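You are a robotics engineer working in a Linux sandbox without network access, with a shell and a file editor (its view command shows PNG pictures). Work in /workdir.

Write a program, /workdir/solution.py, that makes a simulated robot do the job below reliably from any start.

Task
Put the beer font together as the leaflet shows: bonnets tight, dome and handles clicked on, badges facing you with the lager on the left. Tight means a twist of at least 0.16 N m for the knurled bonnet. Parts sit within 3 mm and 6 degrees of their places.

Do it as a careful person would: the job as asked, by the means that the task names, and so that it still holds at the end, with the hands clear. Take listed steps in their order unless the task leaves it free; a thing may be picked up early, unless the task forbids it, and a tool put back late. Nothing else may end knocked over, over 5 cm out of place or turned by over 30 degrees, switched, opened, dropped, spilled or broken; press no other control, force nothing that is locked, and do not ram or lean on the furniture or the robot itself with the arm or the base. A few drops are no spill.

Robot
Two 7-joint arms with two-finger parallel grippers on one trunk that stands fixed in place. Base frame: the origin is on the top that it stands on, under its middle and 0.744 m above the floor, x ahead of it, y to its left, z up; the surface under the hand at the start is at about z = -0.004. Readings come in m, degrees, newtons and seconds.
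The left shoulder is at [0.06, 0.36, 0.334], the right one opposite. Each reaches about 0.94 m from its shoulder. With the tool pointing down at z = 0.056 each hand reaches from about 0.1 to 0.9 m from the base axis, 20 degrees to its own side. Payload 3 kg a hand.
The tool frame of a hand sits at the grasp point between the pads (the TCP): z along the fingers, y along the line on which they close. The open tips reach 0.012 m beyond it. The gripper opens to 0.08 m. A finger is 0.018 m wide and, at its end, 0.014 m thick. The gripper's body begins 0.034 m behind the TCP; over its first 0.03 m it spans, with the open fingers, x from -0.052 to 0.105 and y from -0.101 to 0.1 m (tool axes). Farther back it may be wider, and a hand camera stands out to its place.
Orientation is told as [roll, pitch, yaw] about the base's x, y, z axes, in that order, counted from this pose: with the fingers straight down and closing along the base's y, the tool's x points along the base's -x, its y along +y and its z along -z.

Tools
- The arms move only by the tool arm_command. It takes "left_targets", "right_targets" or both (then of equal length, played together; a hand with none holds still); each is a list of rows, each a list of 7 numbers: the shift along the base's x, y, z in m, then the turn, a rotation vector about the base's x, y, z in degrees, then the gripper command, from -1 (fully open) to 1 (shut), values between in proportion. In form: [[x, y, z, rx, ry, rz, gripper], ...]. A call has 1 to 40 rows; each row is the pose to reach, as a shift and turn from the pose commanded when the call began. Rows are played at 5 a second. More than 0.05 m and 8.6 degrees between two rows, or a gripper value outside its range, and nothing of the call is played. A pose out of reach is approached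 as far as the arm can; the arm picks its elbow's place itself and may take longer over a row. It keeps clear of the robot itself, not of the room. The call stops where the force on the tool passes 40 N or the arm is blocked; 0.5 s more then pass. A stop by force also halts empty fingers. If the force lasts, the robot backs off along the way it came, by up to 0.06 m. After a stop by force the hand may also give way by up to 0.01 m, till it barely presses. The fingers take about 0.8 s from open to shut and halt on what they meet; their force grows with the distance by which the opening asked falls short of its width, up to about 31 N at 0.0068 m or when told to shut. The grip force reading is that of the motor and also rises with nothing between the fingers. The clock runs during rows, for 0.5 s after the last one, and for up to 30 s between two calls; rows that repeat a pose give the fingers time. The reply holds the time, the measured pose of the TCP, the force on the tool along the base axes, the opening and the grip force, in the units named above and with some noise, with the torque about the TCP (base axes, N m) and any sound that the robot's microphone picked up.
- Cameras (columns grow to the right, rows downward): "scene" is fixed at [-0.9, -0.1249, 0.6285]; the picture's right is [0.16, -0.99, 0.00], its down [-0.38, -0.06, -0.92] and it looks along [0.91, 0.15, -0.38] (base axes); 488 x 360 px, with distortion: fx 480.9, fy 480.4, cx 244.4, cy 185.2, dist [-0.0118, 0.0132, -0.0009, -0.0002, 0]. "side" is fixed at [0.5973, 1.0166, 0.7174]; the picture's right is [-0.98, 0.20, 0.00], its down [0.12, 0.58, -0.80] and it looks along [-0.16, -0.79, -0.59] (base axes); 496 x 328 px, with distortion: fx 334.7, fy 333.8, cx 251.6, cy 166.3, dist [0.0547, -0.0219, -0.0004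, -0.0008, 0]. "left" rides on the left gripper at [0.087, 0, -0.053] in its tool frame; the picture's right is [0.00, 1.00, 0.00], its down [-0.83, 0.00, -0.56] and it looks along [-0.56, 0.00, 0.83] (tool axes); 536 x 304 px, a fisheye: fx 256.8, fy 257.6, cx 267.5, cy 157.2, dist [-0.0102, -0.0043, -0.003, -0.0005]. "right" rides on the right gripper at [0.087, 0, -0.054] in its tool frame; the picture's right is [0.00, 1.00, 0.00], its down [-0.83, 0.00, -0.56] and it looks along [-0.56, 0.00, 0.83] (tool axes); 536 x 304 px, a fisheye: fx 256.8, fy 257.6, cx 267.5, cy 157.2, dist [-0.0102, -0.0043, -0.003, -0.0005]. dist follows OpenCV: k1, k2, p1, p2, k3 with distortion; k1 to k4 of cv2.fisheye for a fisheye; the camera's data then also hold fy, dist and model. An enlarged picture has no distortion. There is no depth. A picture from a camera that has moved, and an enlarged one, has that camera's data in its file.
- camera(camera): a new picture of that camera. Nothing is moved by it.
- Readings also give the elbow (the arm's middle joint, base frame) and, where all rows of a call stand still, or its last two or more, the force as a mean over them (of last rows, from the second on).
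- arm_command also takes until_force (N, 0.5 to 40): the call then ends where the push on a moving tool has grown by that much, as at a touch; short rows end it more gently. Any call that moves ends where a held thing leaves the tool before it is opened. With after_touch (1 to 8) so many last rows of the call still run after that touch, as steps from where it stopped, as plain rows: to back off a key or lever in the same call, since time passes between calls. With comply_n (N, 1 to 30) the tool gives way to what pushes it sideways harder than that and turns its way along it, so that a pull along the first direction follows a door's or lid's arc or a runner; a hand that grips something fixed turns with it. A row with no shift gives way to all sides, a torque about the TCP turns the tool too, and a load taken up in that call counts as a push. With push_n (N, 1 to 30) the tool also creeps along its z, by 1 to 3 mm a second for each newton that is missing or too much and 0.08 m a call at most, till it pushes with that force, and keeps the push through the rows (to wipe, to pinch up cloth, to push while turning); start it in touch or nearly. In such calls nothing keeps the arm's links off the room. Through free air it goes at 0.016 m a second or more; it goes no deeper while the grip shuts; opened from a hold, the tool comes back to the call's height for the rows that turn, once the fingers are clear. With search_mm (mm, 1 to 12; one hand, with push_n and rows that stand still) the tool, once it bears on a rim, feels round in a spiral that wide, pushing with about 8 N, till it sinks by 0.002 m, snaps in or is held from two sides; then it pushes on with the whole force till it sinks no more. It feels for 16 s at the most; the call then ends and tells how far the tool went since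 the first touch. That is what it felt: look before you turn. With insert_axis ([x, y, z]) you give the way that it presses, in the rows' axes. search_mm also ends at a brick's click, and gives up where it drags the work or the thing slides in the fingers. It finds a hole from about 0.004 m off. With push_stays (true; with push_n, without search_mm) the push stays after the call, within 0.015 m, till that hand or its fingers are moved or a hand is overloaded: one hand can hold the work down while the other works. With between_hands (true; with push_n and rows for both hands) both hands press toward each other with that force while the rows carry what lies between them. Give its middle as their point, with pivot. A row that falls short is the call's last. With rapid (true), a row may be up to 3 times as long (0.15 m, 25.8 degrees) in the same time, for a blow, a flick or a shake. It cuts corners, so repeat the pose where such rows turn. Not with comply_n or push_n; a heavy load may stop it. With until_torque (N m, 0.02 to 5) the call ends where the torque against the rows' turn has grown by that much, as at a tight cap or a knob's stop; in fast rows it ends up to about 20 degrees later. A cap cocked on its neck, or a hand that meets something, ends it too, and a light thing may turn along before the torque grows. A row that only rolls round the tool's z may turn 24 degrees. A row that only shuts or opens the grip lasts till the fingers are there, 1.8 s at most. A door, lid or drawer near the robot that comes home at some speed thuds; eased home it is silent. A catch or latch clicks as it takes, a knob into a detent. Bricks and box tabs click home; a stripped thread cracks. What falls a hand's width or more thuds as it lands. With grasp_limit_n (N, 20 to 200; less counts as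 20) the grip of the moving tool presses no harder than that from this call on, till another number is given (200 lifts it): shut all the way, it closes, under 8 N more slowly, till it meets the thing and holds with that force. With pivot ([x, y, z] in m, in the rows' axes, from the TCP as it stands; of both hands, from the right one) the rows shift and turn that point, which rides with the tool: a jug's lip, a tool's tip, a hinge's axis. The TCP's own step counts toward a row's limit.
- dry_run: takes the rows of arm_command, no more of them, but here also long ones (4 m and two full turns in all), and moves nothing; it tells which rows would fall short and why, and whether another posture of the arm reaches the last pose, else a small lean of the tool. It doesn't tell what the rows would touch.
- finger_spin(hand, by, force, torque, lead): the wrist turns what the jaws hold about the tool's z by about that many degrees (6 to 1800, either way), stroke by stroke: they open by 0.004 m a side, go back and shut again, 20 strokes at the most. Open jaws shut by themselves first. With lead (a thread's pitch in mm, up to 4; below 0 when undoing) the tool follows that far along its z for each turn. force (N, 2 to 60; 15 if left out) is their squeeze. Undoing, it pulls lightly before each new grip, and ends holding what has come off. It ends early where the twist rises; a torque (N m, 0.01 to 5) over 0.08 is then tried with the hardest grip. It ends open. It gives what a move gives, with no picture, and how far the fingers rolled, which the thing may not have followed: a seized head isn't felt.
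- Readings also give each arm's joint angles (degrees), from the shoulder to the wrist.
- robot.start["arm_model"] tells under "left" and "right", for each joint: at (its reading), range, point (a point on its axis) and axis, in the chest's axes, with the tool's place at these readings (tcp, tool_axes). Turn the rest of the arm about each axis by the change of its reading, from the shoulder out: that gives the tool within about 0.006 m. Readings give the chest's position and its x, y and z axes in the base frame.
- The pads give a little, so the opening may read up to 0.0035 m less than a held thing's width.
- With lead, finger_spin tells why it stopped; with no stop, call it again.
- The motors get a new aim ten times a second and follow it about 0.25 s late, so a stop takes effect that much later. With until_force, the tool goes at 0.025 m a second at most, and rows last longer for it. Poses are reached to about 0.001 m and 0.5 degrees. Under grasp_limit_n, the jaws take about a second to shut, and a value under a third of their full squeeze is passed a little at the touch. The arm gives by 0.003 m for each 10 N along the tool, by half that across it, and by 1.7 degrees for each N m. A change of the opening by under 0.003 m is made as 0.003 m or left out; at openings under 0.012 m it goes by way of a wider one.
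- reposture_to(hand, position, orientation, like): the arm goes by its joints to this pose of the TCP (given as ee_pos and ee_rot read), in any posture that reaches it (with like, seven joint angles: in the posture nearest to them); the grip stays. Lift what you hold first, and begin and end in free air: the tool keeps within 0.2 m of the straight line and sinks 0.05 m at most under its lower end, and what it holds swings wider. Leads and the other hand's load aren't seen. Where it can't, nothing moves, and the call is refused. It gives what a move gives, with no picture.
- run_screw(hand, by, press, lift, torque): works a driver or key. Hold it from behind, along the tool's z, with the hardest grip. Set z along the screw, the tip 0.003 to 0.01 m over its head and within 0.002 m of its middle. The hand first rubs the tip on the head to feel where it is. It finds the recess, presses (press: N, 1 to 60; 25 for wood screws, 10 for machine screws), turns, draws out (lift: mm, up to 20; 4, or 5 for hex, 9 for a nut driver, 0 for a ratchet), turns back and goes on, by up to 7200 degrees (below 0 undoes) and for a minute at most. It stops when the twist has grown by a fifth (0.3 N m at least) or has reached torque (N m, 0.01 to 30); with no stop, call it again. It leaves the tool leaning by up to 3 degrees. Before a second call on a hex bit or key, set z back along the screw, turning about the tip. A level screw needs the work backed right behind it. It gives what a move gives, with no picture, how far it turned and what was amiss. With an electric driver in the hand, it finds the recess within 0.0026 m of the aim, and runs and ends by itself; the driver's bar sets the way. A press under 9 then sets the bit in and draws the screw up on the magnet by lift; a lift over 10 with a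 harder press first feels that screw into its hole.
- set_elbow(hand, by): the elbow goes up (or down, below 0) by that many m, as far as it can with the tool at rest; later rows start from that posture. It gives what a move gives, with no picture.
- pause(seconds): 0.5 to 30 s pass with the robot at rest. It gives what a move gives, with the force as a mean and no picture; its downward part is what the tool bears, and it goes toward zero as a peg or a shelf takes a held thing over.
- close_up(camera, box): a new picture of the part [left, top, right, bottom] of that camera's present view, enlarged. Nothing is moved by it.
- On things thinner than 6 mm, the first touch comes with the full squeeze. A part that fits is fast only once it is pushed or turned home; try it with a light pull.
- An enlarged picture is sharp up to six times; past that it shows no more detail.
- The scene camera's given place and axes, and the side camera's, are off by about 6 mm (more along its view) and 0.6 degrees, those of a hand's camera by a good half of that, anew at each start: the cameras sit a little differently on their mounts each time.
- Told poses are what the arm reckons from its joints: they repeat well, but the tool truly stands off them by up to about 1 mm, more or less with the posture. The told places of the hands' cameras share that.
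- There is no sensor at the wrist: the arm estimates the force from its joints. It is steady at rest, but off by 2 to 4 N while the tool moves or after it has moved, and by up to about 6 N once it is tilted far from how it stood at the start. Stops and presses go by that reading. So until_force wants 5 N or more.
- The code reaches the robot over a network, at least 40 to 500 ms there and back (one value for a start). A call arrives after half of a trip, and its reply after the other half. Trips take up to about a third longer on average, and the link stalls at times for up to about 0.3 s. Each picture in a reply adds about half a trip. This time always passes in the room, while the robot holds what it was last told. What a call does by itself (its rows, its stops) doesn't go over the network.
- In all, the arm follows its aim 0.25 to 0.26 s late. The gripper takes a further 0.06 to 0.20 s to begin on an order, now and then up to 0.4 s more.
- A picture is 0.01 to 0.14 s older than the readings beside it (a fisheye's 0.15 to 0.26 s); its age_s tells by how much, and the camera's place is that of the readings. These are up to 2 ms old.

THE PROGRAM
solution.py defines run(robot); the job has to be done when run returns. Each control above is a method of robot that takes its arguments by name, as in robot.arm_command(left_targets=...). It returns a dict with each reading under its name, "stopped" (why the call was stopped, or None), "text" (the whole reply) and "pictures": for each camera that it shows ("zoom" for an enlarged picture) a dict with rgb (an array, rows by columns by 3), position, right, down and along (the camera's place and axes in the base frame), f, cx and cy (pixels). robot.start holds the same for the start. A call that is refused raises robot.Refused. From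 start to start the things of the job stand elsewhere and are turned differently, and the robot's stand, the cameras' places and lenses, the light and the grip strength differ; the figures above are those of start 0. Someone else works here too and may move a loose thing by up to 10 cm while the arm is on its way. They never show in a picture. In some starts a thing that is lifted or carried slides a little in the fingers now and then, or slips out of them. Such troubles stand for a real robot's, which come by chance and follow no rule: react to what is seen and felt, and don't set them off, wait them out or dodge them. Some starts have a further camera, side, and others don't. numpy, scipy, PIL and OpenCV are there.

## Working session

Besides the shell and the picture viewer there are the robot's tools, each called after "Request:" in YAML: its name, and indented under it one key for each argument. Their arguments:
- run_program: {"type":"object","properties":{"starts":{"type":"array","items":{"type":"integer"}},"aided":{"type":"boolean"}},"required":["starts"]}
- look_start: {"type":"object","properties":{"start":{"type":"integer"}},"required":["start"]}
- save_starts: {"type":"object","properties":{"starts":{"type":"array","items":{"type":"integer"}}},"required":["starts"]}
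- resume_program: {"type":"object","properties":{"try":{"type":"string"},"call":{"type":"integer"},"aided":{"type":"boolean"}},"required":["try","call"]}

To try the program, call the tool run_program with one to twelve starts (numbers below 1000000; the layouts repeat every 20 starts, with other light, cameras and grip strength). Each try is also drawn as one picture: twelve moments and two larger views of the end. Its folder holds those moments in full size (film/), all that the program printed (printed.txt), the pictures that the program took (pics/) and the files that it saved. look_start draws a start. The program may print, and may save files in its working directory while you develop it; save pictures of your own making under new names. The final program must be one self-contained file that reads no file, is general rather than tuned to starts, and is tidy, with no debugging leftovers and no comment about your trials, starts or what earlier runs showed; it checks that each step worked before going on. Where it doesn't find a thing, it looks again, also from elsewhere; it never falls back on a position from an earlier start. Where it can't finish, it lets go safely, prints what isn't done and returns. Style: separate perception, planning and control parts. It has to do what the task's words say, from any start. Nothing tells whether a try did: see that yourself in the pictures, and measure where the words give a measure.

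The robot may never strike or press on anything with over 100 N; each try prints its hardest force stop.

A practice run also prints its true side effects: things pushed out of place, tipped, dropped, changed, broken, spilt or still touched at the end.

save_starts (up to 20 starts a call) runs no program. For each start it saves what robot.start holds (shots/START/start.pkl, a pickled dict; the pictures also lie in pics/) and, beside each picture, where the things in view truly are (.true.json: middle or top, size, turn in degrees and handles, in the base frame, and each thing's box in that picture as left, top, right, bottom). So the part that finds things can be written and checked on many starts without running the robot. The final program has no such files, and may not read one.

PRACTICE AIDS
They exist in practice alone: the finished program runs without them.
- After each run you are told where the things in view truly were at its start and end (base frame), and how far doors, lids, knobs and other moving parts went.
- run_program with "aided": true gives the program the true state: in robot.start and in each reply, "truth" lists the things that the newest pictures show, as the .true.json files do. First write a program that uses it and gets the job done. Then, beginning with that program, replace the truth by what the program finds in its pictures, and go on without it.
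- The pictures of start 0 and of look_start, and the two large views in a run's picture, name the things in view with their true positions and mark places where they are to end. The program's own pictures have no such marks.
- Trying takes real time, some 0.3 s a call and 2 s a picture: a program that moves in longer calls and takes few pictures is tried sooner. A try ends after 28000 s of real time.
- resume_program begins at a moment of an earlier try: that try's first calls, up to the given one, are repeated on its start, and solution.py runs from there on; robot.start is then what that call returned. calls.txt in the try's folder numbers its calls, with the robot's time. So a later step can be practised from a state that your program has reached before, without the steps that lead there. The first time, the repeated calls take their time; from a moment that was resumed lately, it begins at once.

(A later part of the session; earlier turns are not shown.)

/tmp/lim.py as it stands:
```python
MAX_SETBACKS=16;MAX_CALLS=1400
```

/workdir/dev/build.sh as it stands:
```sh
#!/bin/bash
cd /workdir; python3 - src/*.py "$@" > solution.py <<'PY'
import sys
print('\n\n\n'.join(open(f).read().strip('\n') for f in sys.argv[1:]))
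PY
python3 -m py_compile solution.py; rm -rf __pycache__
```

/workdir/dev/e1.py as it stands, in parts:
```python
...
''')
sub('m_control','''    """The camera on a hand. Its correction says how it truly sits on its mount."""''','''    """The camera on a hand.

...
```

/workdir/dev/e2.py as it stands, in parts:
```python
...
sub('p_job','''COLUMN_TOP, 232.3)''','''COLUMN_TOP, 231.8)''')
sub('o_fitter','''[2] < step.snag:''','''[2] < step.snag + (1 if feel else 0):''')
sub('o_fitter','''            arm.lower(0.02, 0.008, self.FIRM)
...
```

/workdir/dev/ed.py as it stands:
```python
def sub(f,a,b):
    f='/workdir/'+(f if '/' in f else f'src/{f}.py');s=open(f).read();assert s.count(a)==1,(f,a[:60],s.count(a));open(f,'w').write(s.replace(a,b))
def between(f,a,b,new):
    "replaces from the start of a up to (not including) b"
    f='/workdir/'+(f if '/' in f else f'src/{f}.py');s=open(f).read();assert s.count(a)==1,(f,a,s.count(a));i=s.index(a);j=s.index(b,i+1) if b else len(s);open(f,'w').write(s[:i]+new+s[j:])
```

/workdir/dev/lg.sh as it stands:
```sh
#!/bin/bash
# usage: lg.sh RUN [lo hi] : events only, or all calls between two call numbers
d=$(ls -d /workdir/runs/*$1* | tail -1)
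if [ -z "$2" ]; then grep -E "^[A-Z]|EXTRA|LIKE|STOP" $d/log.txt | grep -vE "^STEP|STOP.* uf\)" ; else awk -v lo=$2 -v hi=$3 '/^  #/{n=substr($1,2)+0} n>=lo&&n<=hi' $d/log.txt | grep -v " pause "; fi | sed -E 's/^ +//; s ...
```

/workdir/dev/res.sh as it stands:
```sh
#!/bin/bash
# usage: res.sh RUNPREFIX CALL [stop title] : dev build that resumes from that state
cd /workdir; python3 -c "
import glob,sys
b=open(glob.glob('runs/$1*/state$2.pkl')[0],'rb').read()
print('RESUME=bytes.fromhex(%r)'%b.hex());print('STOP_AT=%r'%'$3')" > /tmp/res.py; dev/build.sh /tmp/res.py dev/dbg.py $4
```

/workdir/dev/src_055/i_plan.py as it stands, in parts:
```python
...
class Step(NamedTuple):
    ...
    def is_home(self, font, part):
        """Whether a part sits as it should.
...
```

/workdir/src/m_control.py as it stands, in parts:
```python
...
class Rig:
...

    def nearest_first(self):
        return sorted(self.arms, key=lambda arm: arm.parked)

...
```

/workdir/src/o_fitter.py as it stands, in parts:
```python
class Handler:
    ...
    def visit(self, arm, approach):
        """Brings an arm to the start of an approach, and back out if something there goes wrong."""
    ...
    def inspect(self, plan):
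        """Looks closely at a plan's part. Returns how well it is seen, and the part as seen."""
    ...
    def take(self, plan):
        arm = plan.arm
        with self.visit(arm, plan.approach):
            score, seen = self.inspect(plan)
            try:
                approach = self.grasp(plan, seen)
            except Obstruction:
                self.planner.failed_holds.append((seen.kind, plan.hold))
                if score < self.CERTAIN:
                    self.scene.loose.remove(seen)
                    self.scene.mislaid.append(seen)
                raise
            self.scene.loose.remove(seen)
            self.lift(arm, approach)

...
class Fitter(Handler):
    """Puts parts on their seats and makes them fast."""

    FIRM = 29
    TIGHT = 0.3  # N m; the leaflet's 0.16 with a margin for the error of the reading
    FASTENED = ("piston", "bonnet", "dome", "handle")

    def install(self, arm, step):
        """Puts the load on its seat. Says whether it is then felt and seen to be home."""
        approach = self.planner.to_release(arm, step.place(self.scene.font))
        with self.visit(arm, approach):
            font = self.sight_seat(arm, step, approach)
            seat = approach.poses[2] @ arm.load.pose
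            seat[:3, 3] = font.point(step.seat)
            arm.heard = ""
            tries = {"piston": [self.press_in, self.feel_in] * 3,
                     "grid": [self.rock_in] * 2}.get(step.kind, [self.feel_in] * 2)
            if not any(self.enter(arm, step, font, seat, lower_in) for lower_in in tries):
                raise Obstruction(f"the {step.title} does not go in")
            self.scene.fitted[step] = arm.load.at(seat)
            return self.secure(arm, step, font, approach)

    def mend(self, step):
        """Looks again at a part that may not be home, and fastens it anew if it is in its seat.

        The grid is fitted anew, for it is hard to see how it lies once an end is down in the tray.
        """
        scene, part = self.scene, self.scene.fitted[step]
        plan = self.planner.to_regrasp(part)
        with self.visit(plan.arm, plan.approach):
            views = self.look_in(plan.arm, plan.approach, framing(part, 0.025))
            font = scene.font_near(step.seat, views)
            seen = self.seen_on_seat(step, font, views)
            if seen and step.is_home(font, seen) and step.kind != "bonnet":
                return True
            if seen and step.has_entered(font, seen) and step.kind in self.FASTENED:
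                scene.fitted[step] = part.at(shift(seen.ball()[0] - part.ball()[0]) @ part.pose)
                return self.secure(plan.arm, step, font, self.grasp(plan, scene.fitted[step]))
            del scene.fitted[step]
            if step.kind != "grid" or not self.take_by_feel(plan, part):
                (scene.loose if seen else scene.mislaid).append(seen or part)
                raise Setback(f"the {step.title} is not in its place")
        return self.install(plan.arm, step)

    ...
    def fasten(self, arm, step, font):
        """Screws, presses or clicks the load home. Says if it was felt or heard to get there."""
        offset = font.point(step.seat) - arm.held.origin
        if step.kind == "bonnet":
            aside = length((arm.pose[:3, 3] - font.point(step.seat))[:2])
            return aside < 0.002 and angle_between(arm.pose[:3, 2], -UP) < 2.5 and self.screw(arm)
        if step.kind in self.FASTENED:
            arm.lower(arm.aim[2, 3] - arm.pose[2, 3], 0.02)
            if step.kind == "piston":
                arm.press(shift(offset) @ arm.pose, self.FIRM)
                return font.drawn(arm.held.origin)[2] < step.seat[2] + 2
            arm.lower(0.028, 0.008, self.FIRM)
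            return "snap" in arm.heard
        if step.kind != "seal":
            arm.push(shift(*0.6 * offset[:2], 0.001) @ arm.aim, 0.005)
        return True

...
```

```bash
cd /workdir; for r in runs/059* runs/056*; do echo $r; grep -B2 -E "^FASTEN.*(handle|dome)" $r/log.txt | grep -v '^--' | sed -E 's/M \[[^]]*\]//; s/ +/ /g; s/arm_c //; s/t[0-9]+\/[0-9]+ //' | grep -v FASTEN | cut -c1-200; done | head -60; grep -A3 '^631' runs/059_start148/texts.txt | cut -c1-600
```

```text
runs/059_start142
 #487 l 1x[0.0, 0.0, 0.0] [419.4, -18.1, 260.4] F [-1.3, 0.1, -0.1] w 55.1 29.1 R [0.5, 0.8, -27.0] 
 #488 l 18x[0.0, 0.0, -28.0] until_force=29 [419.3, -17.9, 258.9] F [0.3, 0.1, 1.3] w 55.1 28.5 R [0.2, 0.4, -27.0] STOP row 10 (left uf) EXTRA {'heard': 'snap'}
 #597 r 1x[0.0, 0.0, 0.0] [342.2, 60.5, 287.5] F [0.1, -1.2, 5.5] w 24.8 29.3 R [4.1, 75.1, 167.2] 
 #598 r 18x[0.0, 0.0, -28.0] until_force=29 [342.2, 61.1, 269.9] F [-0.5, -3.9, 32.6] w 23.5 29.4 R [2.3, 75.8, 165.3] EXTRA {'heard': 'snap'}
 #635 l 1x[0.0, 0.0, 0.0] [325.9, -74.9, 299.3] F [3.1, 0.6, 7.2] w 25.9 28.7 R [-0.8, 74.3, -177.5] 
 #636 l 18x[0.0, 0.0, -28.0] until_force=29 [325.7, -75.9, 281.1] F [2.1, 2.3, 32.5] w 24.3 29.2 R [-0.1, 75.1, -176.7] EXTRA {'heard': 'snap'}
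runs/059_start143
 #637 l 1x[0.0, 0.0, 0.0] [426.6, 133.3, 260.8] F [-0.5, 0.1, -0.8] w 54.4 38.9 R [0.7, 10.6, -34.3] 
 #638 l 18x[0.0, 0.0, -28.0] until_force=29 [426.4, 133.6, 259.2] F [0.1, -0.2, -0.7] w 54.2 38.8 R [0.4, 10.5, -34.5] STOP row 10 (left uf) EXTRA {'heard': 'snap'}
 #746 r 1x[0.0, 0.0, 0.0] [346.3, 202.7, 284.1] F [-2.7, 1.9, 0.2] w 24.4 39.0 R [-3.9, 74.7, -137.6] 
 #747 r 18x[0.0, 0.0, -28.0] until_force=29 [346.8, 203.1, 282.3] F [-1.4, 3.1, 0.3] w 24.4 38.8 R [-4.3, 75.5, -138.2] STOP row 12 (right uf) EXTRA {'heard': 'snap'}
 #781 r 1x[0.0, 0.0, 0.0] [334.6, 73.8, 287.1] F [-1.8, 0.5, -0.3] w 24.8 39.2 R [1.0, -44.0, 14.8] 
 #782 r 18x[0.0, 0.0, -28.0] until_force=29 [334.3, 74.2, 284.9] F [-3.6, -0.3, -0.1] w 24.8 38.7 R [1.1, -44.2, 14.8] STOP row 12 (right uf) EXTRA {'heard': 'snap'}
runs/059_start144
 #489 l 1x[0.0, 0.0, 0.0] [374.8, 30.1, 224.9] F [-0.2, 0.6, 0.3] w 47.6 35.8 R [-0.5, 1.1, -25.5] 
 #490 l 18x[0.0, 0.0, -28.0] until_force=29 [375.0, 29.6, 221.2] F [0.1, 0.6, 0.1] w 48.0 35.7 R [-0.4, 0.8, -25.6] STOP row 11 (left uf) EXTRA {'heard': 'snap'}
 #594 l 1x[0.0, 0.0, 0.0] [305.6, 90.1, 246.5] F [-0.3, -0.4, 0.7] w 21.5 35.9 R [-4.1, 75.4, -139.9] 
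 #595 l 18x[0.0, 0.0, -28.0] until_force=29 [306.1, 89.7, 244.1] F [0.3, -0.3, -2.9] w 21.5 35.9 R [-2.9, 75.5, -138.5] STOP row 9 (left uf) EXTRA {'heard': 'snap'}
 #628 l 1x[0.0, 0.0, 0.0] [297.9, -28.4, 246.0] F [-0.2, 0.8, 0.5] w 21.1 36.1 R [1.1, -62.6, 83.6] 
 #629 l 18x[0.0, 0.0, -28.0] until_force=29 [297.6, -30.3, 238.8] F [-1.5, -0.2, -1.1] w 20.7 36.2 R [0.0, -62.9, 84.5] STOP row 12 (left uf) EXTRA {'heard': 'snap'}
runs/059_start145
 #492 r 1x[0.0, 0.0, 0.0] [422.8, -110.3, 244.2] F [0.7, -0.4, -0.7] w 50.5 33.9 R [0.6, 0.2, 166.5] 
 #493 r 18x[0.0, 0.0, -28.0] until_force=29 [422.8, -110.7, 242.6] F [-0.3, -0.5, -0.9] w 50.5 33.6 R [0.6, 0.4, 166.4] STOP row 9 (right uf) EXTRA {'heard': 'snap'}
 #598 r 1x[0.0, 0.0, 0.0] [339.3, -53.2, 266.8] F [-1.3, -0.7, -3.3] w 23.0 33.5 R [-0.7, 74.9, 125.8] 
 #599 r 18x[0.0, 0.0, -28.0] until_force=29 [339.4, -52.2, 264.5] F [-0.7, -0.4, -5.8] w 22.8 33.8 R [-2.7, 75.4, 123.8] STOP row 9 (right uf) EXTRA {'heard': 'snap'}
 #633 r 1x[0.0, 0.0, 0.0] [356.5, -186.0, 265.5] F [-0.1, -1.8, 3.6] w 23.2 34.3 R [-177.7, 75.7, 88.9] 
 #634 r 18x[0.0, 0.0, -28.0] until_force=29 [356.9, -185.2, 252.7] F [-0.7, -2.6, -0.5] w 21.9 34.1 R [-177.6, 75.2, 89.0] STOP row 15 (right uf) EXTRA {'heard': 'snap'}
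runs/059_start148
 #491 r 1x[0.0, 0.0, 0.0] [420.3, -61.0, 232.2] F [-1.9, 2.4, 0.9] w 47.3 38.8 R [-0.1, 0.8, 25.8] 
 #492 r 18x[0.0, 0.0, -28.0] until_force=29 [420.4, -60.8, 229.0] F [0.6, 3.2, -3.4] w 47.3 38.6 R [0.1, 0.6, 25.9] STOP row 11 (right uf) EXTRA {'heard': 'snap'}
 #596 r 1x[0.0, 0.0, 0.0] [339.9, -7.5, 250.5] F [-0.8, -1.3, 1.9] w 21.3 38.2 R [177.6, 80.8, -45.9] 
 #597 r 18x[0.0, 0.0, -28.0] until_force=29 [340.5, -7.5, 233.1] F [-0.2, 0.3, -0.8] w 19.6 39.0 R [177.9, 80.5, -45.7] STOP row 18 (right uf) EXTRA {'heard': 'snap'}
 #630 r 1x[0.0, 0.0, 0.0] [363.2, -126.3, 255.1] F [-1.5, 1.7, 1.8] w 21.6 39.2 R [0.8, -44.1, -174.5] 
 #631 r 18x[0.0, 0.0, -28.0] until_force=29 [364.3, -125.8, 245.9] F [-1.4, 1.1, -0.2] w 20.7 38.5 R [0.9, -44.2, -174.6] STOP row 13 (right uf) 
runs/059_start149
 #481 l 1x[0.0, 0.0, 0.0] [389.7, -20.8, 234.8] F [-0.8, 1.1, 0.3] w 47.0 33.0 R [0.0, 2.8, -76.0] 
 #482 l 18x[0.0, 0.0, -28.0] until_force=29 [389.6, -20.9, 232.2] F [-1.3, 0.7, 0.3] w 47.0 32.7 R [0.1, 2.4, -76.1] STOP row 11 (left uf) EXTRA {'heard': 'snap'}
 #585 l 1x[0.0, 0.0, 0.0] [315.5, 31.7, 266.4] F [-1.8, 1.2, -0.3] w 22.9 34.6 R [0.3, 0.6, -36.0] 
 #586 l 18x[0.0, 0.0, -28.0] until_force=29 [316.9, 31.1, 265.5] F [-1.4, -0.9, 1.3] w 23.0 35.0 R [0.2, -0.4, -35.9] STOP row 12 (left uf) EXTRA {'heard': 'snap'}
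 #621 l 1x[0.0, 0.0, 0.0] [317.3, -85.4, 249.8] F [2.0, 2.0, 8.1] w 21.4 35.3 R [-0.7, 74.5, -166.6] 
 #622 l 18x[0.0, 0.0, -28.0] until_force=29 [317.7, -86.0, 247.7] F [2.2, 1.6, 4.2] w 21.1 34.9 R [0.5, 74.9, -165.2] STOP row 11 (left uf) EXTRA {'heard': 'snap'}
runs/059_start150
 #489 l 1x[0.0, 0.0, 0.0] [419.7, 21.2, 260.5] F [-1.3, 1.2, 1.0] w 53.4 28.4 R [0.0, 1.2, -16.4] 
 #490 l 18x[0.0, 0.0, -28.0] until_force=29 [421.1, 20.9, 252.0] F [4.3, 0.2, 0.4] w 53.8 29.3 R [-0.1, 0.6, -16.5] STOP row 15 (left uf) EXTRA {'heard': 'snap'}
 #598 r 1x[0.0, 0.0, 0.0] [331.4, 81.2, 293.4] F [-1.8, -0.6, 2.2] w 25.2 28.7 R [-0.3, -44.1, 13.2] 
 #599 r 18x[0.0, 0.0, -28.0] until_force=29 [331.2, 82.0, 275.8] F [-2.8, -3.6, 24.0] w 23.6 28.4 R [0.4, -44.7, 12.7] EXTRA {'heard': 'snap'}
 #657 r 1x[0.0, 0.0, 0.0] [338.8, -47.5, 282.2] F [-2.1, -1.4, 3.1] w 24.0 28.9 R [0.2, 73.1, 173.2] 
 #658 r 18x[0.0, 0.0, -28.0] until_force=29 [338.5, -46.9, 262.8] F [-2.0, -4.1, 27.9] w 22.0 29.6 R [-0.4, 73.6, 172.9] EXTRA {'heard': 'snap'}
runs/059_start160
 #537 l 1x[0.0, 0.0, 0.0] [338.8, 99.6, 246.4] F [-0.1, 0.0, 4.1] w 51.4 40.1 R [0.2, 1.8, -59.6] 
 #538 l 18x[0.0, 0.0, -28.0] until_force=29 [338.2, 99.8, 244.8] F [0.0, -1.3, 3.1] w 51.4 39.9 R [0.2, 1.7, -59.6] STOP row 10 (left uf) EXTRA {'heard': 'snap'}
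 #651 l 1x[0.0, 0.0, 0.0] [339.4, 203.4, 269.2] F [-3.4, 0.5, 6.7] w 23.0 40.1 R [2.4, -77.7, -121.8] 
 #652 l 18x[0.0, 0.0, -28.0] until_force=29 [339.6, 202.9, 268.6] F [-1.6, -0.5, 2.1] w 23.0 39.8 R [3.2, -77.8, -122.6] STOP row 7 (left uf) 
 #714 r 1x[0.0, 0.0, 0.0] [236.3, 114.0, 272.7] F [1.3, -1.0, 3.4] w 23.2 40.0 R [0.2, -45.4, 30.9] 
 #715 r 18x[0.0, 0.0, -28.0] until_force=29 [236.3, 114.0, 259.6] F [0.8, -1.6, 0.6] w 22.0 40.3 R [0.6, -45.6, 30.5] STOP row 18 (right uf) EXTRA {'heard': 'snap'}
runs/056_start135
 #445 r 1x[0.0, 0.0, 0.0] [412.6, -20.0, 229.2] F [3.9, 1.3, 0.5] w 47.6 38.4 R [0.7, 9.0, 44.7] 
 #446 r 18x[0.0, 0.0, -28.0] until_force=29 [412.5, -19.6, 227.9] F [2.8, 0.3, -1.0] w 47.6 38.9 R [0.5, 8.9, 44.7] STOP row 10 (right uf) EXTRA {'heard': 'snap'}
 #556 r 1x[0.0, 0.0, 0.0] [330.7, 36.7, 248.8] F [3.3, -0.8, 1.7] w 21.3 38.9 R [-1.1, 75.0, 152.3] 
631 time: 1196.4
left_ee_pos: [0.1464, 0.8481, 0.4674]
left_ee_rot: [0.0, 0.1, 80.0]
left_force: [0.6, 0.2, 0.2]
```

```bash
cd /workdir; grep -n "class Step" -A45 src/*.py | cut -d- -f3- | head -70; grep -n "def to_regrasp" -A28 src/i_plan.py
```

```text
src/i_plan.py:8:class Step(NamedTuple):
    """One step of the leaflet: a part and its seat in the font's drawing.

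    Above the height of mouth the part is in free air; below that of snag it has found its way in.
    """
    title: str
    kind: str
    seat: tuple
    mouth: float
    snag: float

    def place(self, font):
        depth = (self.mouth - self.seat[2]) * font.scale * MM
        if is_large(self):
            return Place(font.frame(*self.seat), depth + 0.02, font.pose[:3, :3] @ (-0.04, 0, 0.03))
        return Place(font.frame(*self.seat), depth + 0.03)

    def has_entered(self, font, part):
        """Whether a part has found its way into the seat."""
        points = font.drawn(np.array([part.origin, part.ball()[0]]))
        return (length((points - self.seat)[:, :2]).min() < 4 and points[0, 2] < self.snag + 1
                and angle_between(part.axis, UP) < 20)

    def is_home(self, font, part):
        """Whether a part sits as it should.

        A seal need only be in, for the piston seats it. A piston may lean until its bonnet is on.
        """
        seated = part.at(font.frame(*self.seat))
        offset, lean = part.ball()[0] - seated.ball()[0], angle_between(part.axis, UP)
        if self.kind == "seal":
            return self.has_entered(font, part)
        if self.kind == "piston":
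            return length(offset[:2]) < 0.0045 and offset[2] < 0.0022 and lean < 9
        proud = (part.corners() - seated.corners())[:, 2].max()
        return (length(offset[:2]) < 0.003 and proud < (0.0035 if is_large(self) else 0.0022)
                and lean < 4)


class Hold(NamedTuple):
    """The tool's pose on a part, the part's width there, and how much this is to be avoided.

    With a skew, the tool comes that much askew or aside, and its pads move the part as they close.
    """
    grip: np.ndarray
    width: float
368:    def to_regrasp(self, part):
369-        """The easiest plan to take hold of a part where it sits, from above if that can be."""
370-        every, plan = [hold for hold in self.holds_on(part) if hold.cost < MAKESHIFT], None
371-        for grips, thorough in ((every[:12], False), (every, True)):
372-            plans = [Plan(part, arm, hold, approach) for arm in self.arms
373-                     for hold, approach in zip(grips, self.to_grasp(arm, part, grips, thorough))]
374-            plan = min(plans, key=lambda plan: (3 * plan.hold.cost + plan.approach.cost
375-                                                + 0.4 * plan.arm.parked))
376-            if plan.approach.cost < math.inf:
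377-                break
378-        return plan
379-
380-    def free_spots(self, part, lean, seat):
381-        """Poses for the part on the open table, the roomiest and nearest first."""
382-        scene, level, found, chosen = self.scene, on_level(part, lean), [], []
383-        obstacles = [*self.obstacles(part), part.at(seat.pose)]
384-        spots = scene.within(lattice(np.arange(0.1, 0.66, 0.03), span(0.54, 0.03), [scene.table]))
385-        for yaw in range(0, 360 if lean else 1 if is_round(level) else 180, 30):
386-            turned = level.at(turn("z", yaw) @ level.pose)
387-            points = (spots[:, None] + turned.surface(0.03)).reshape(-1, 3)
388-            room = np.min([other.distance(points).reshape(len(spots), -1).min(1)
389-                           for other in obstacles], 0)
390-            costs = 0.02 / np.clip(room, 0.001, 0.08) + length(spots - part.origin)
391-            found += [(costs[index], shift(spots[index]) @ turned.pose)
392-                      for index in np.flatnonzero(room > 0.018)]
393-        for _, pose in sorted(found, key=lambda pair: pair[0]):
394-            if all(length(difference(pose, other) * np.repeat([1, 0.1], 3)) > 0.08
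395-                   for other in chosen):
396-                chosen.append(pose)
```

```bash
cd /workdir/dev; python3 - <<'E'
from ed import *
sub('m_control','''    def nearest_first(self):''','''    def listen_anew(self):
        for arm in self.arms:
            arm.heard = ""

    def has_heard(self, sound):
        return any(sound in arm.heard for arm in self.arms)

    def nearest_first(self):''')
sub('o_fitter','''        arm = plan.arm
        with self.visit(arm, plan.approach):
            score, seen = self.inspect(plan)''','''        arm = plan.arm
        self.rig.listen_anew()
        with self.visit(arm, plan.approach):
            score, seen = self.inspect(plan)''')
sub('o_fitter','''            arm.heard = ""
''','')
sub('o_fitter','''    FASTENED = ("piston", "bonnet", "dome", "handle")
''','''    CLICKED = ("dome", "handle")
    FASTENED = ("piston", "bonnet", *CLICKED)
''')
sub('o_fitter','''        The grid is fitted anew, for it is hard to see how it lies once an end is down in the tray.
        """
        scene, part = self.scene, self.scene.fitted[step]
''','''        A look cannot tell that a bonnet is tight, nor that a part has clicked on. The grid is
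        fitted anew, for it is hard to see how it lies once an end is down in the tray.
        """
        scene, part = self.scene, self.scene.fitted[step]
        fast = self.rig.has_heard("snap") if step.kind in self.CLICKED else step.kind != "bonnet"
''')
sub('o_fitter','''if seen and step.is_home(font, seen) and step.kind != "bonnet":''','''if fast and seen and step.is_home(font, seen):''')
sub('o_fitter','''return "snap" in arm.heard''','''return self.rig.has_heard("snap")''')
E
cd ..; grep -ho "'heard': '[^']*'" runs/05*/log.txt | sort | uniq -c; for r in runs/05[5-9]*; do awk -v r=$r '/^STEP/{s=$3" "$4} /heard.*snap/{c[s]++} END{printf "%s:", r; for(k in c) printf " %s=%d", k, c[k]; print ""}' $r/log.txt; done; grep -h "^ENTER.*handle" runs/05[69]*/log.txt | awk '{print $NF}' | tr '\n' ' '; dev/res.sh 059_start148 604 ''
```

```text
    113 'heard': 'snap'
      2 'heard': 'thud'
      1 'heard': 'thud, thud'
runs/055_start122: right handle=1 dome =1 left handle=1
runs/055_start125: right handle=1 dome =1 left handle=1
runs/055_start128: right handle=1 dome =1 left handle=1
runs/055_start129: right handle=1 dome =1 left handle=1
runs/055_start130: right handle=1 dome =1 left handle=1
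runs/055_start131: right handle=1 dome =1 left handle=1
runs/055_start133: right handle=1 dome =1 left handle=1
runs/055_start152: right handle=1 dome =1 left handle=1
runs/056_start135: right handle=1 dome =1 left handle=1
runs/056_start136: right handle=1 dome =1 left handle=1
runs/056_start137: right handle=1 dome =1 left handle=1
runs/056_start138: right handle=1 dome =1 left handle=1
runs/056_start139: right handle=1 dome =1 left handle=1
runs/056_start141: right handle=1 dome =1 left handle=1
runs/056_start146: right handle=1 dome =1 left handle=1
runs/056_start147: right handle=1 dome =1 left handle=1
runs/057_start146:
runs/058_start146:
runs/059_start142: right handle=1 dome =1 left handle=1
runs/059_start143: right handle=1 dome =1 left handle=1
runs/059_start144: right handle=1 dome =1 left handle=1
runs/059_start145: right handle=1 dome =1 left handle=1
runs/059_start148: dome =1 left handle=1
runs/059_start149: right handle=1 dome =1 left handle=1
runs/059_start150: right handle=1 dome =1 left handle=1
runs/059_start160: right handle=1 dome =1 left handle=1
-0.33] 0.61] ] 1.34] 0.65] 0.54] 1.26] 0.74] -0.35] 1.01] -0.11] 0.46] -1.53] -0.07] -0.14] 0.07] 1.33] 0.37] -0.24] 0.09] 1.68] 1.08] 0.11] 0.24] 1.75] -0.97] 1.01] 0.27] -0.37] -3.37] -0.94] 0.44] 
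```

Request:
resume_program:
  try: "059_start148"
  call: 604

```text
start 148: the program ran to its end; ended at 2216 s after 677 calls; force stops 0; side effects: none; picture: runs/060_start148/film.png
truly, at the start (base frame, m): steel drip tray middle [0.143, 0.115, 0.009], turned -13.0 degrees; black drip grid middle [0.214, -0.406, 0.007], turned -164.0 degrees; red seat seal middle [0.244, -0.087, 0.002], turned -150.0 degrees; white piston middle [0.527, -0.195, 0.021], turned 54.0 degrees; yellow lager badge middle [0.395, -0.289, 0.034], turned -84.0 degrees; red seat seal middle [0.116, -0.065, 0.002], turned -79.0 degrees; white piston middle [0.584, -0.353, 0.021], turned 52.0 degrees; green cider badge middle [0.405, -0.382, 0.034], turned -84.0 degrees; knurled bonnet middle [0.282, 0.113, 0.005], turned 166.0 degrees; black tap handle middle [0.507, -0.145, 0.008], turned 105.0 degrees; knurled bonnet middle [0.426, 0.201, 0.005], turned -112.0 degrees; black tap handle middle [0.54, -0.246, 0.008], turned 22.0 degrees; copper dome cap middle [0.316, 0.273, 0.011], turned 99.0 degrees; font leaflet middle [0.591, 0.333, 0.125], turned -84.0 degrees
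truly, at the end (base frame, m): steel drip tray middle [0.322, -0.073, 0.014], turned 96.0 degrees; black drip grid middle [0.322, -0.072, 0.028], turned 96.0 degrees; red seat seal middle [0.344, -0.011, 0.176], turned -166.0 degrees; white piston middle [0.315, -0.1, 0.035], turned -75.0 degrees; yellow lager badge middle [0.414, -0.004, 0.222], turned -84.0 degrees; white piston middle [0.344, -0.011, 0.203], turned -169.0 degrees; green cider badge middle [0.427, -0.119, 0.222], turned -84.0 degrees; knurled bonnet middle [0.284, 0.111, 0.005], turned 164.0 degrees; black tap handle middle [0.358, -0.127, 0.229], turned -108.0 degrees; knurled bonnet middle [0.323, -0.104, 0.038], turned 72.0 degrees; black tap handle middle [0.344, -0.011, 0.243], turned 148.0 degrees; copper dome cap middle [0.42, -0.062, 0.223], turned 45.0 degrees
right handle: stopped in row 2 (right hand): the force on the tool changed by as much as was asked; the commanded pose now lies on the row's line, as far along as the tool got
right handle: the right handle is not in its place
right handle: stopped (right hand): the held thing left the tool; the commanded pose is now the measured one
right handle: the right handle is not in its place
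right handle: the right handle is not in its place
right handle: the right handle is not in its place
right handle: the handle is not where it was
right handle: the handle is not where it was
```

```bash
cd /workdir; W=200 dev/lg.sh 060_start148 0 60 | head -70
```

```text
STEP @1 right handle
CHOOSE @1 right handle ('right','tilt',-45,2.3,0.56,0.036) 2s
#2 r 3x[0.0,0.0,0.0] [315.3,16.0,270.9] F [-0.6,-1.0,-1.4] w 37.2 0.0  
#3 repos r [418.1,-82.7,500.4] F [-2.3,0.5,0.6] w 37.2 0.1 [50,17,4,82,-41,142,-35]  
#4 repos r [574.3,-135.9,79.1] F [-1.6,0.5,-0.4] w 37.2 0.0 [21,48,-1,83,10,91,9]  
#7 r 6x[-33.8,-4.1,-36.9] uf=12 [540.3,-140.2,42.0] F [0.3,0.4,-1.0] w 37.2 0.1  
FIT1 inspect handle [-0.73 -0.19 0.39] [0.18 -0.64 -0.2] s1.000 g0.43>0.46 m0.47
#10 r 8x[-24.1,-3.2,-27.0] uf=7 [516.6,-142.7,15.2] F [-1.3,0.8,1.0] w 37.2 0.0  
#11 r 3x[0.0,0.0,0.0] grasp_limit_n=200 [516.7,-142.8,15.4] F [-1.6,0.4,1.0] w 21.6 38.8  
#12 r 4x[-0.4,-0.0,35.0] [515.7,-142.9,49.4] F [-0.2,0.7,-0.8] w 21.6 39.1  
#13 r 5x[26.7,3.5,29.6] [542.7,-140.0,79.9] F [-0.5,0.1,-0.3] w 21.6 39.0  
FIT2 check_load handle [0.68 -0.28 -0.13] [-0.07 -1.24 0.07] s0.997 g0.74>0.81 m0.83
LOAD 
#16 repos r [511.5,-126.2,298.1] F [-1.2,1.4,-0.6] w 21.6 39.2 [22,22,0,94,11,106,-30]  
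#17 repos r [362.7,-125.9,340.1] F [0.0,0.6,-1.7] w 21.6 39.3 [27,-3,2,121,16,103,-160]  
#20 r 5x[0.4,-0.2,-40.3] uf=12 [363.8,-126.1,299.2] F [-1.1,0.9,-1.1] w 21.6 39.0  
FIT3 font_near font [-0.33 0.03 0.21] [0. 0. 0.] s1.000 g0.00>0.00 
FIT4 check_load handle [-0.29 -0.22 0.22] [0.13 0.65 -0.13] s0.999 g0.59>0.74 m0.71
LOAD 
#24 r 2x[0.1,-0.2,-22.1] uf=12 [363.8,-126.6,284.7] F [-2.0,1.2,-0.9] w 21.3 39.1  STOP row 2 (right uf) 
SETBACK stopped in row 2 (right hand): the force on the tool changed by as much as was asked; the commanded pose now lies on the row's line,as far along as the tool got
#25 r 2x[-0.7,0.5,15.1] [362.8,-126.0,300.5] F [-1.8,1.3,-1.7] w 21.3 39.1  
FIT5 check_load handle [0.45 0.07 -0.15] [-0.05 -1.05 0.05] s0.990 g0.72>0.74 m0.72
LOAD 
#28 repos r [488.6,-130.5,398.9] F [-2.0,0.3,-2.2] w 21.1 38.7 [19,16,4,88,12,118,-27]  
#29 repos r [516.9,-142.9,84.2] F [-2.4,-0.2,0.4] w 21.1 39.3 [22,39,0,100,10,84,9]  
#30 r 4x[0.0,0.2,-39.9] uf=12 [517.7,-142.8,44.7] F [-1.7,2.5,0.3] w 21.1 38.3  
FIT6 check_load handle [-4.27 -0.08 -0.69] [0.19 -1.65 -0.17] s1.006 g0.26>0.68 m0.63
LOAD 
#33 r 17x[0.0,0.0,-33.1] uf=7 [517.0,-142.7,16.3] F [-2.8,1.4,0.2] w 21.1 39.4  STOP row 17 (right uf) 
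#34 r 3x[0.0,0.0,0.0] [517.0,-142.7,16.2] F [-2.7,1.4,-0.1] w 37.2 0.1  
#35 r 4x[24.1,3.1,25.1] uf=12 [541.0,-139.4,41.4] F [-2.4,1.0,-0.2] w 37.2 0.0  
#36 r 4x[0.0,0.0,40.0] uf=12 [541.0,-139.3,81.5] F [-2.3,2.8,-1.0] w 37.2 0.1  
CHOOSE @36 right handle ('right','tilt',-45,2.3,0.51,0.036) 2s
#37 r 3x[0.0,0.0,0.0] [540.9,-139.2,81.4] F [-2.2,2.8,-1.0] w 37.2 0.0  
#38 repos r [574.0,-135.9,78.3] F [-1.5,2.7,-0.1] w 37.2 0.1 [20,48,0,84,9,90,10]  
#41 r 5x[-33.6,-4.2,-36.5] uf=12 [540.2,-139.9,42.5] F [-0.8,1.4,-0.2] w 37.2 0.1  
FIT7 inspect handle [-3.04 -0.2 -2.59] [-0.04 0.73 0.02] s1.000 g0.22>0.59 m0.58
#44 r 1x[4.4,0.3,-0.5] [545.0,-139.5,41.7] F [-2.2,1.8,-1.4] w 37.2 0.2  
#45 r 8x[-24.4,-3.1,-26.3] uf=7 [520.4,-142.4,15.5] F [-1.4,1.5,0.6] w 37.2 0.1  
#46 r 3x[0.0,0.0,0.0] grasp_limit_n=200 [520.5,-142.5,15.6] F [-1.3,1.6,0.5] w 21.6 39.2  
#47 r 4x[0.4,0.0,35.0] [521.0,-142.8,50.4] F [0.3,1.8,-0.9] w 21.6 39.0  
#48 r 5x[27.1,3.5,29.2] [548.1,-139.5,80.0] F [-0.4,0.5,-1.4] w 21.6 38.8  
FIT8 check_load handle [0.64 -0.59 -0.11] [0.08 -1.19 -0.08] s0.996 g0.50>0.75 m0.78
LOAD 
#51 repos r [487.3,-85.4,350.5] F [-2.0,1.6,-1.0] w 21.6 38.6 [18,7,3,109,31,92,-89]  
#52 repos r [361.2,-132.4,339.7] F [-0.9,1.9,0.2] w 21.6 38.6 [17,-19,1,140,38,84,-131]  
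#55 r 5x[0.1,0.7,-40.2] uf=12 [361.3,-130.9,298.8] F [-1.4,1.4,0.5] w 21.6 39.2  
FIT9 font_near font [-1.31 -0.04 -0.6] [0.01 -0.01 0.01] s1.000 g0.05>0.18 
FIT10 check_load handle [-0.12 0.48 -0.11] [0.09 0.01 -0.09] s0.995 g0.47>0.75 m0.76
LOAD 
#59 r 2x[0.0,0.8,-21.0] uf=12 [362.1,-130.3,281.5] F [-2.9,2.0,9.7] w 21.6 38.9  
#60 r 1x[-0.8,-0.7,-3.0] uf=12 [361.4,-131.0,278.9] F [-2.5,1.9,10.8] w 21.6 39.2  
```

View /workdir/runs/060_start148/film.png

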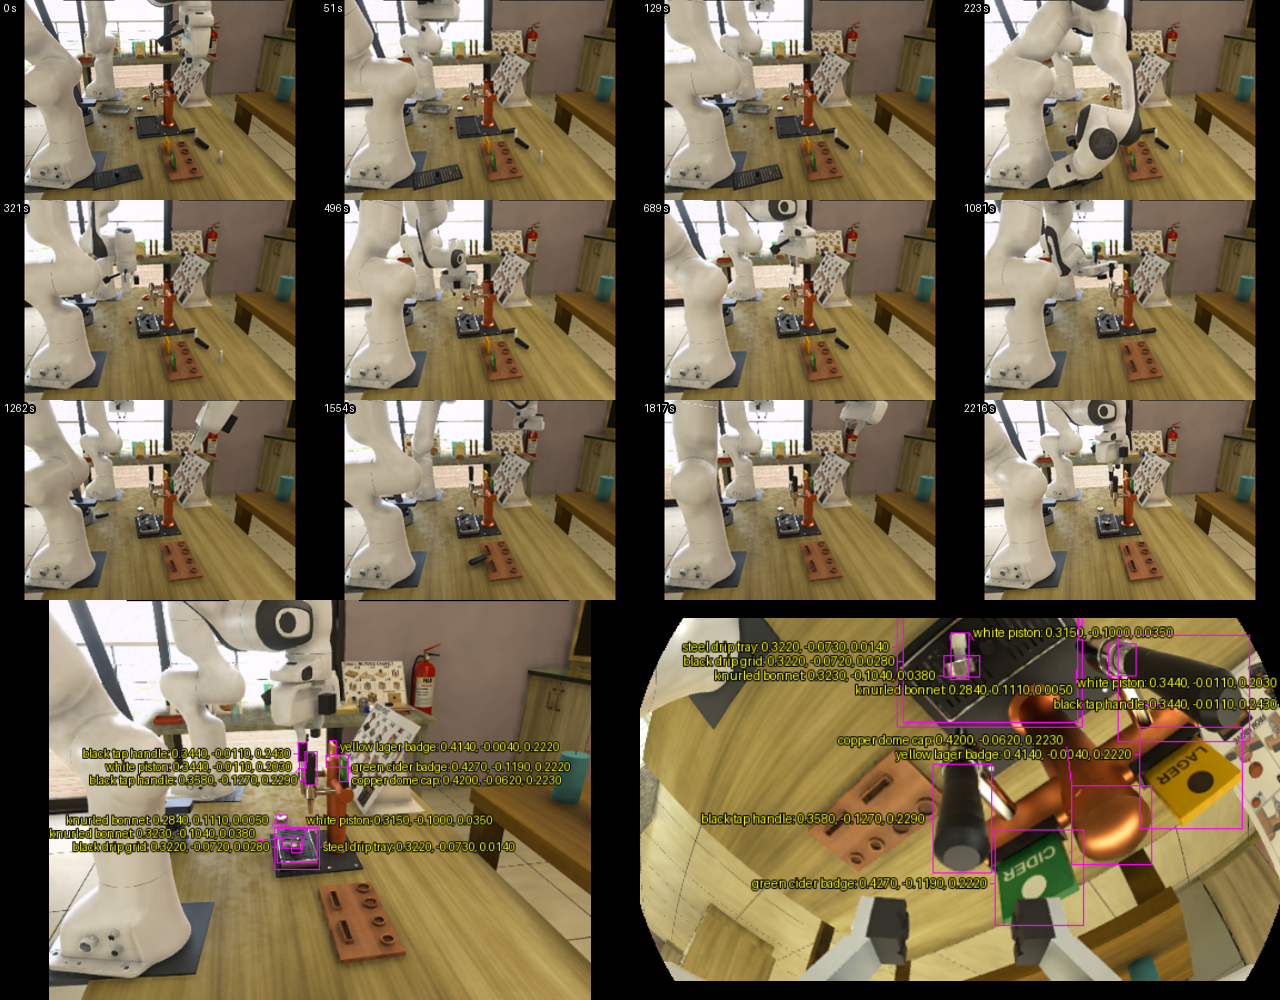

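```bash
cd /workdir; cat > /tmp/skip.py <<'E'
_f0=Fitter.fasten;_skipped=set()
def _fasten(self,arm,step,font):
    if step.title in('dome','right handle') and step.title not in _skipped:
        _skipped.add(step.title);return self.rig.has_heard('snap')
    return _f0(self,arm,step,font)
Fitter.fasten=_fasten
E
dev/build.sh /tmp/lim.py /tmp/skip.py dev/dbg.py; df -h /workdir | tail -1
```

```text
/dev/vda        252G   16G   66G  20% /
```

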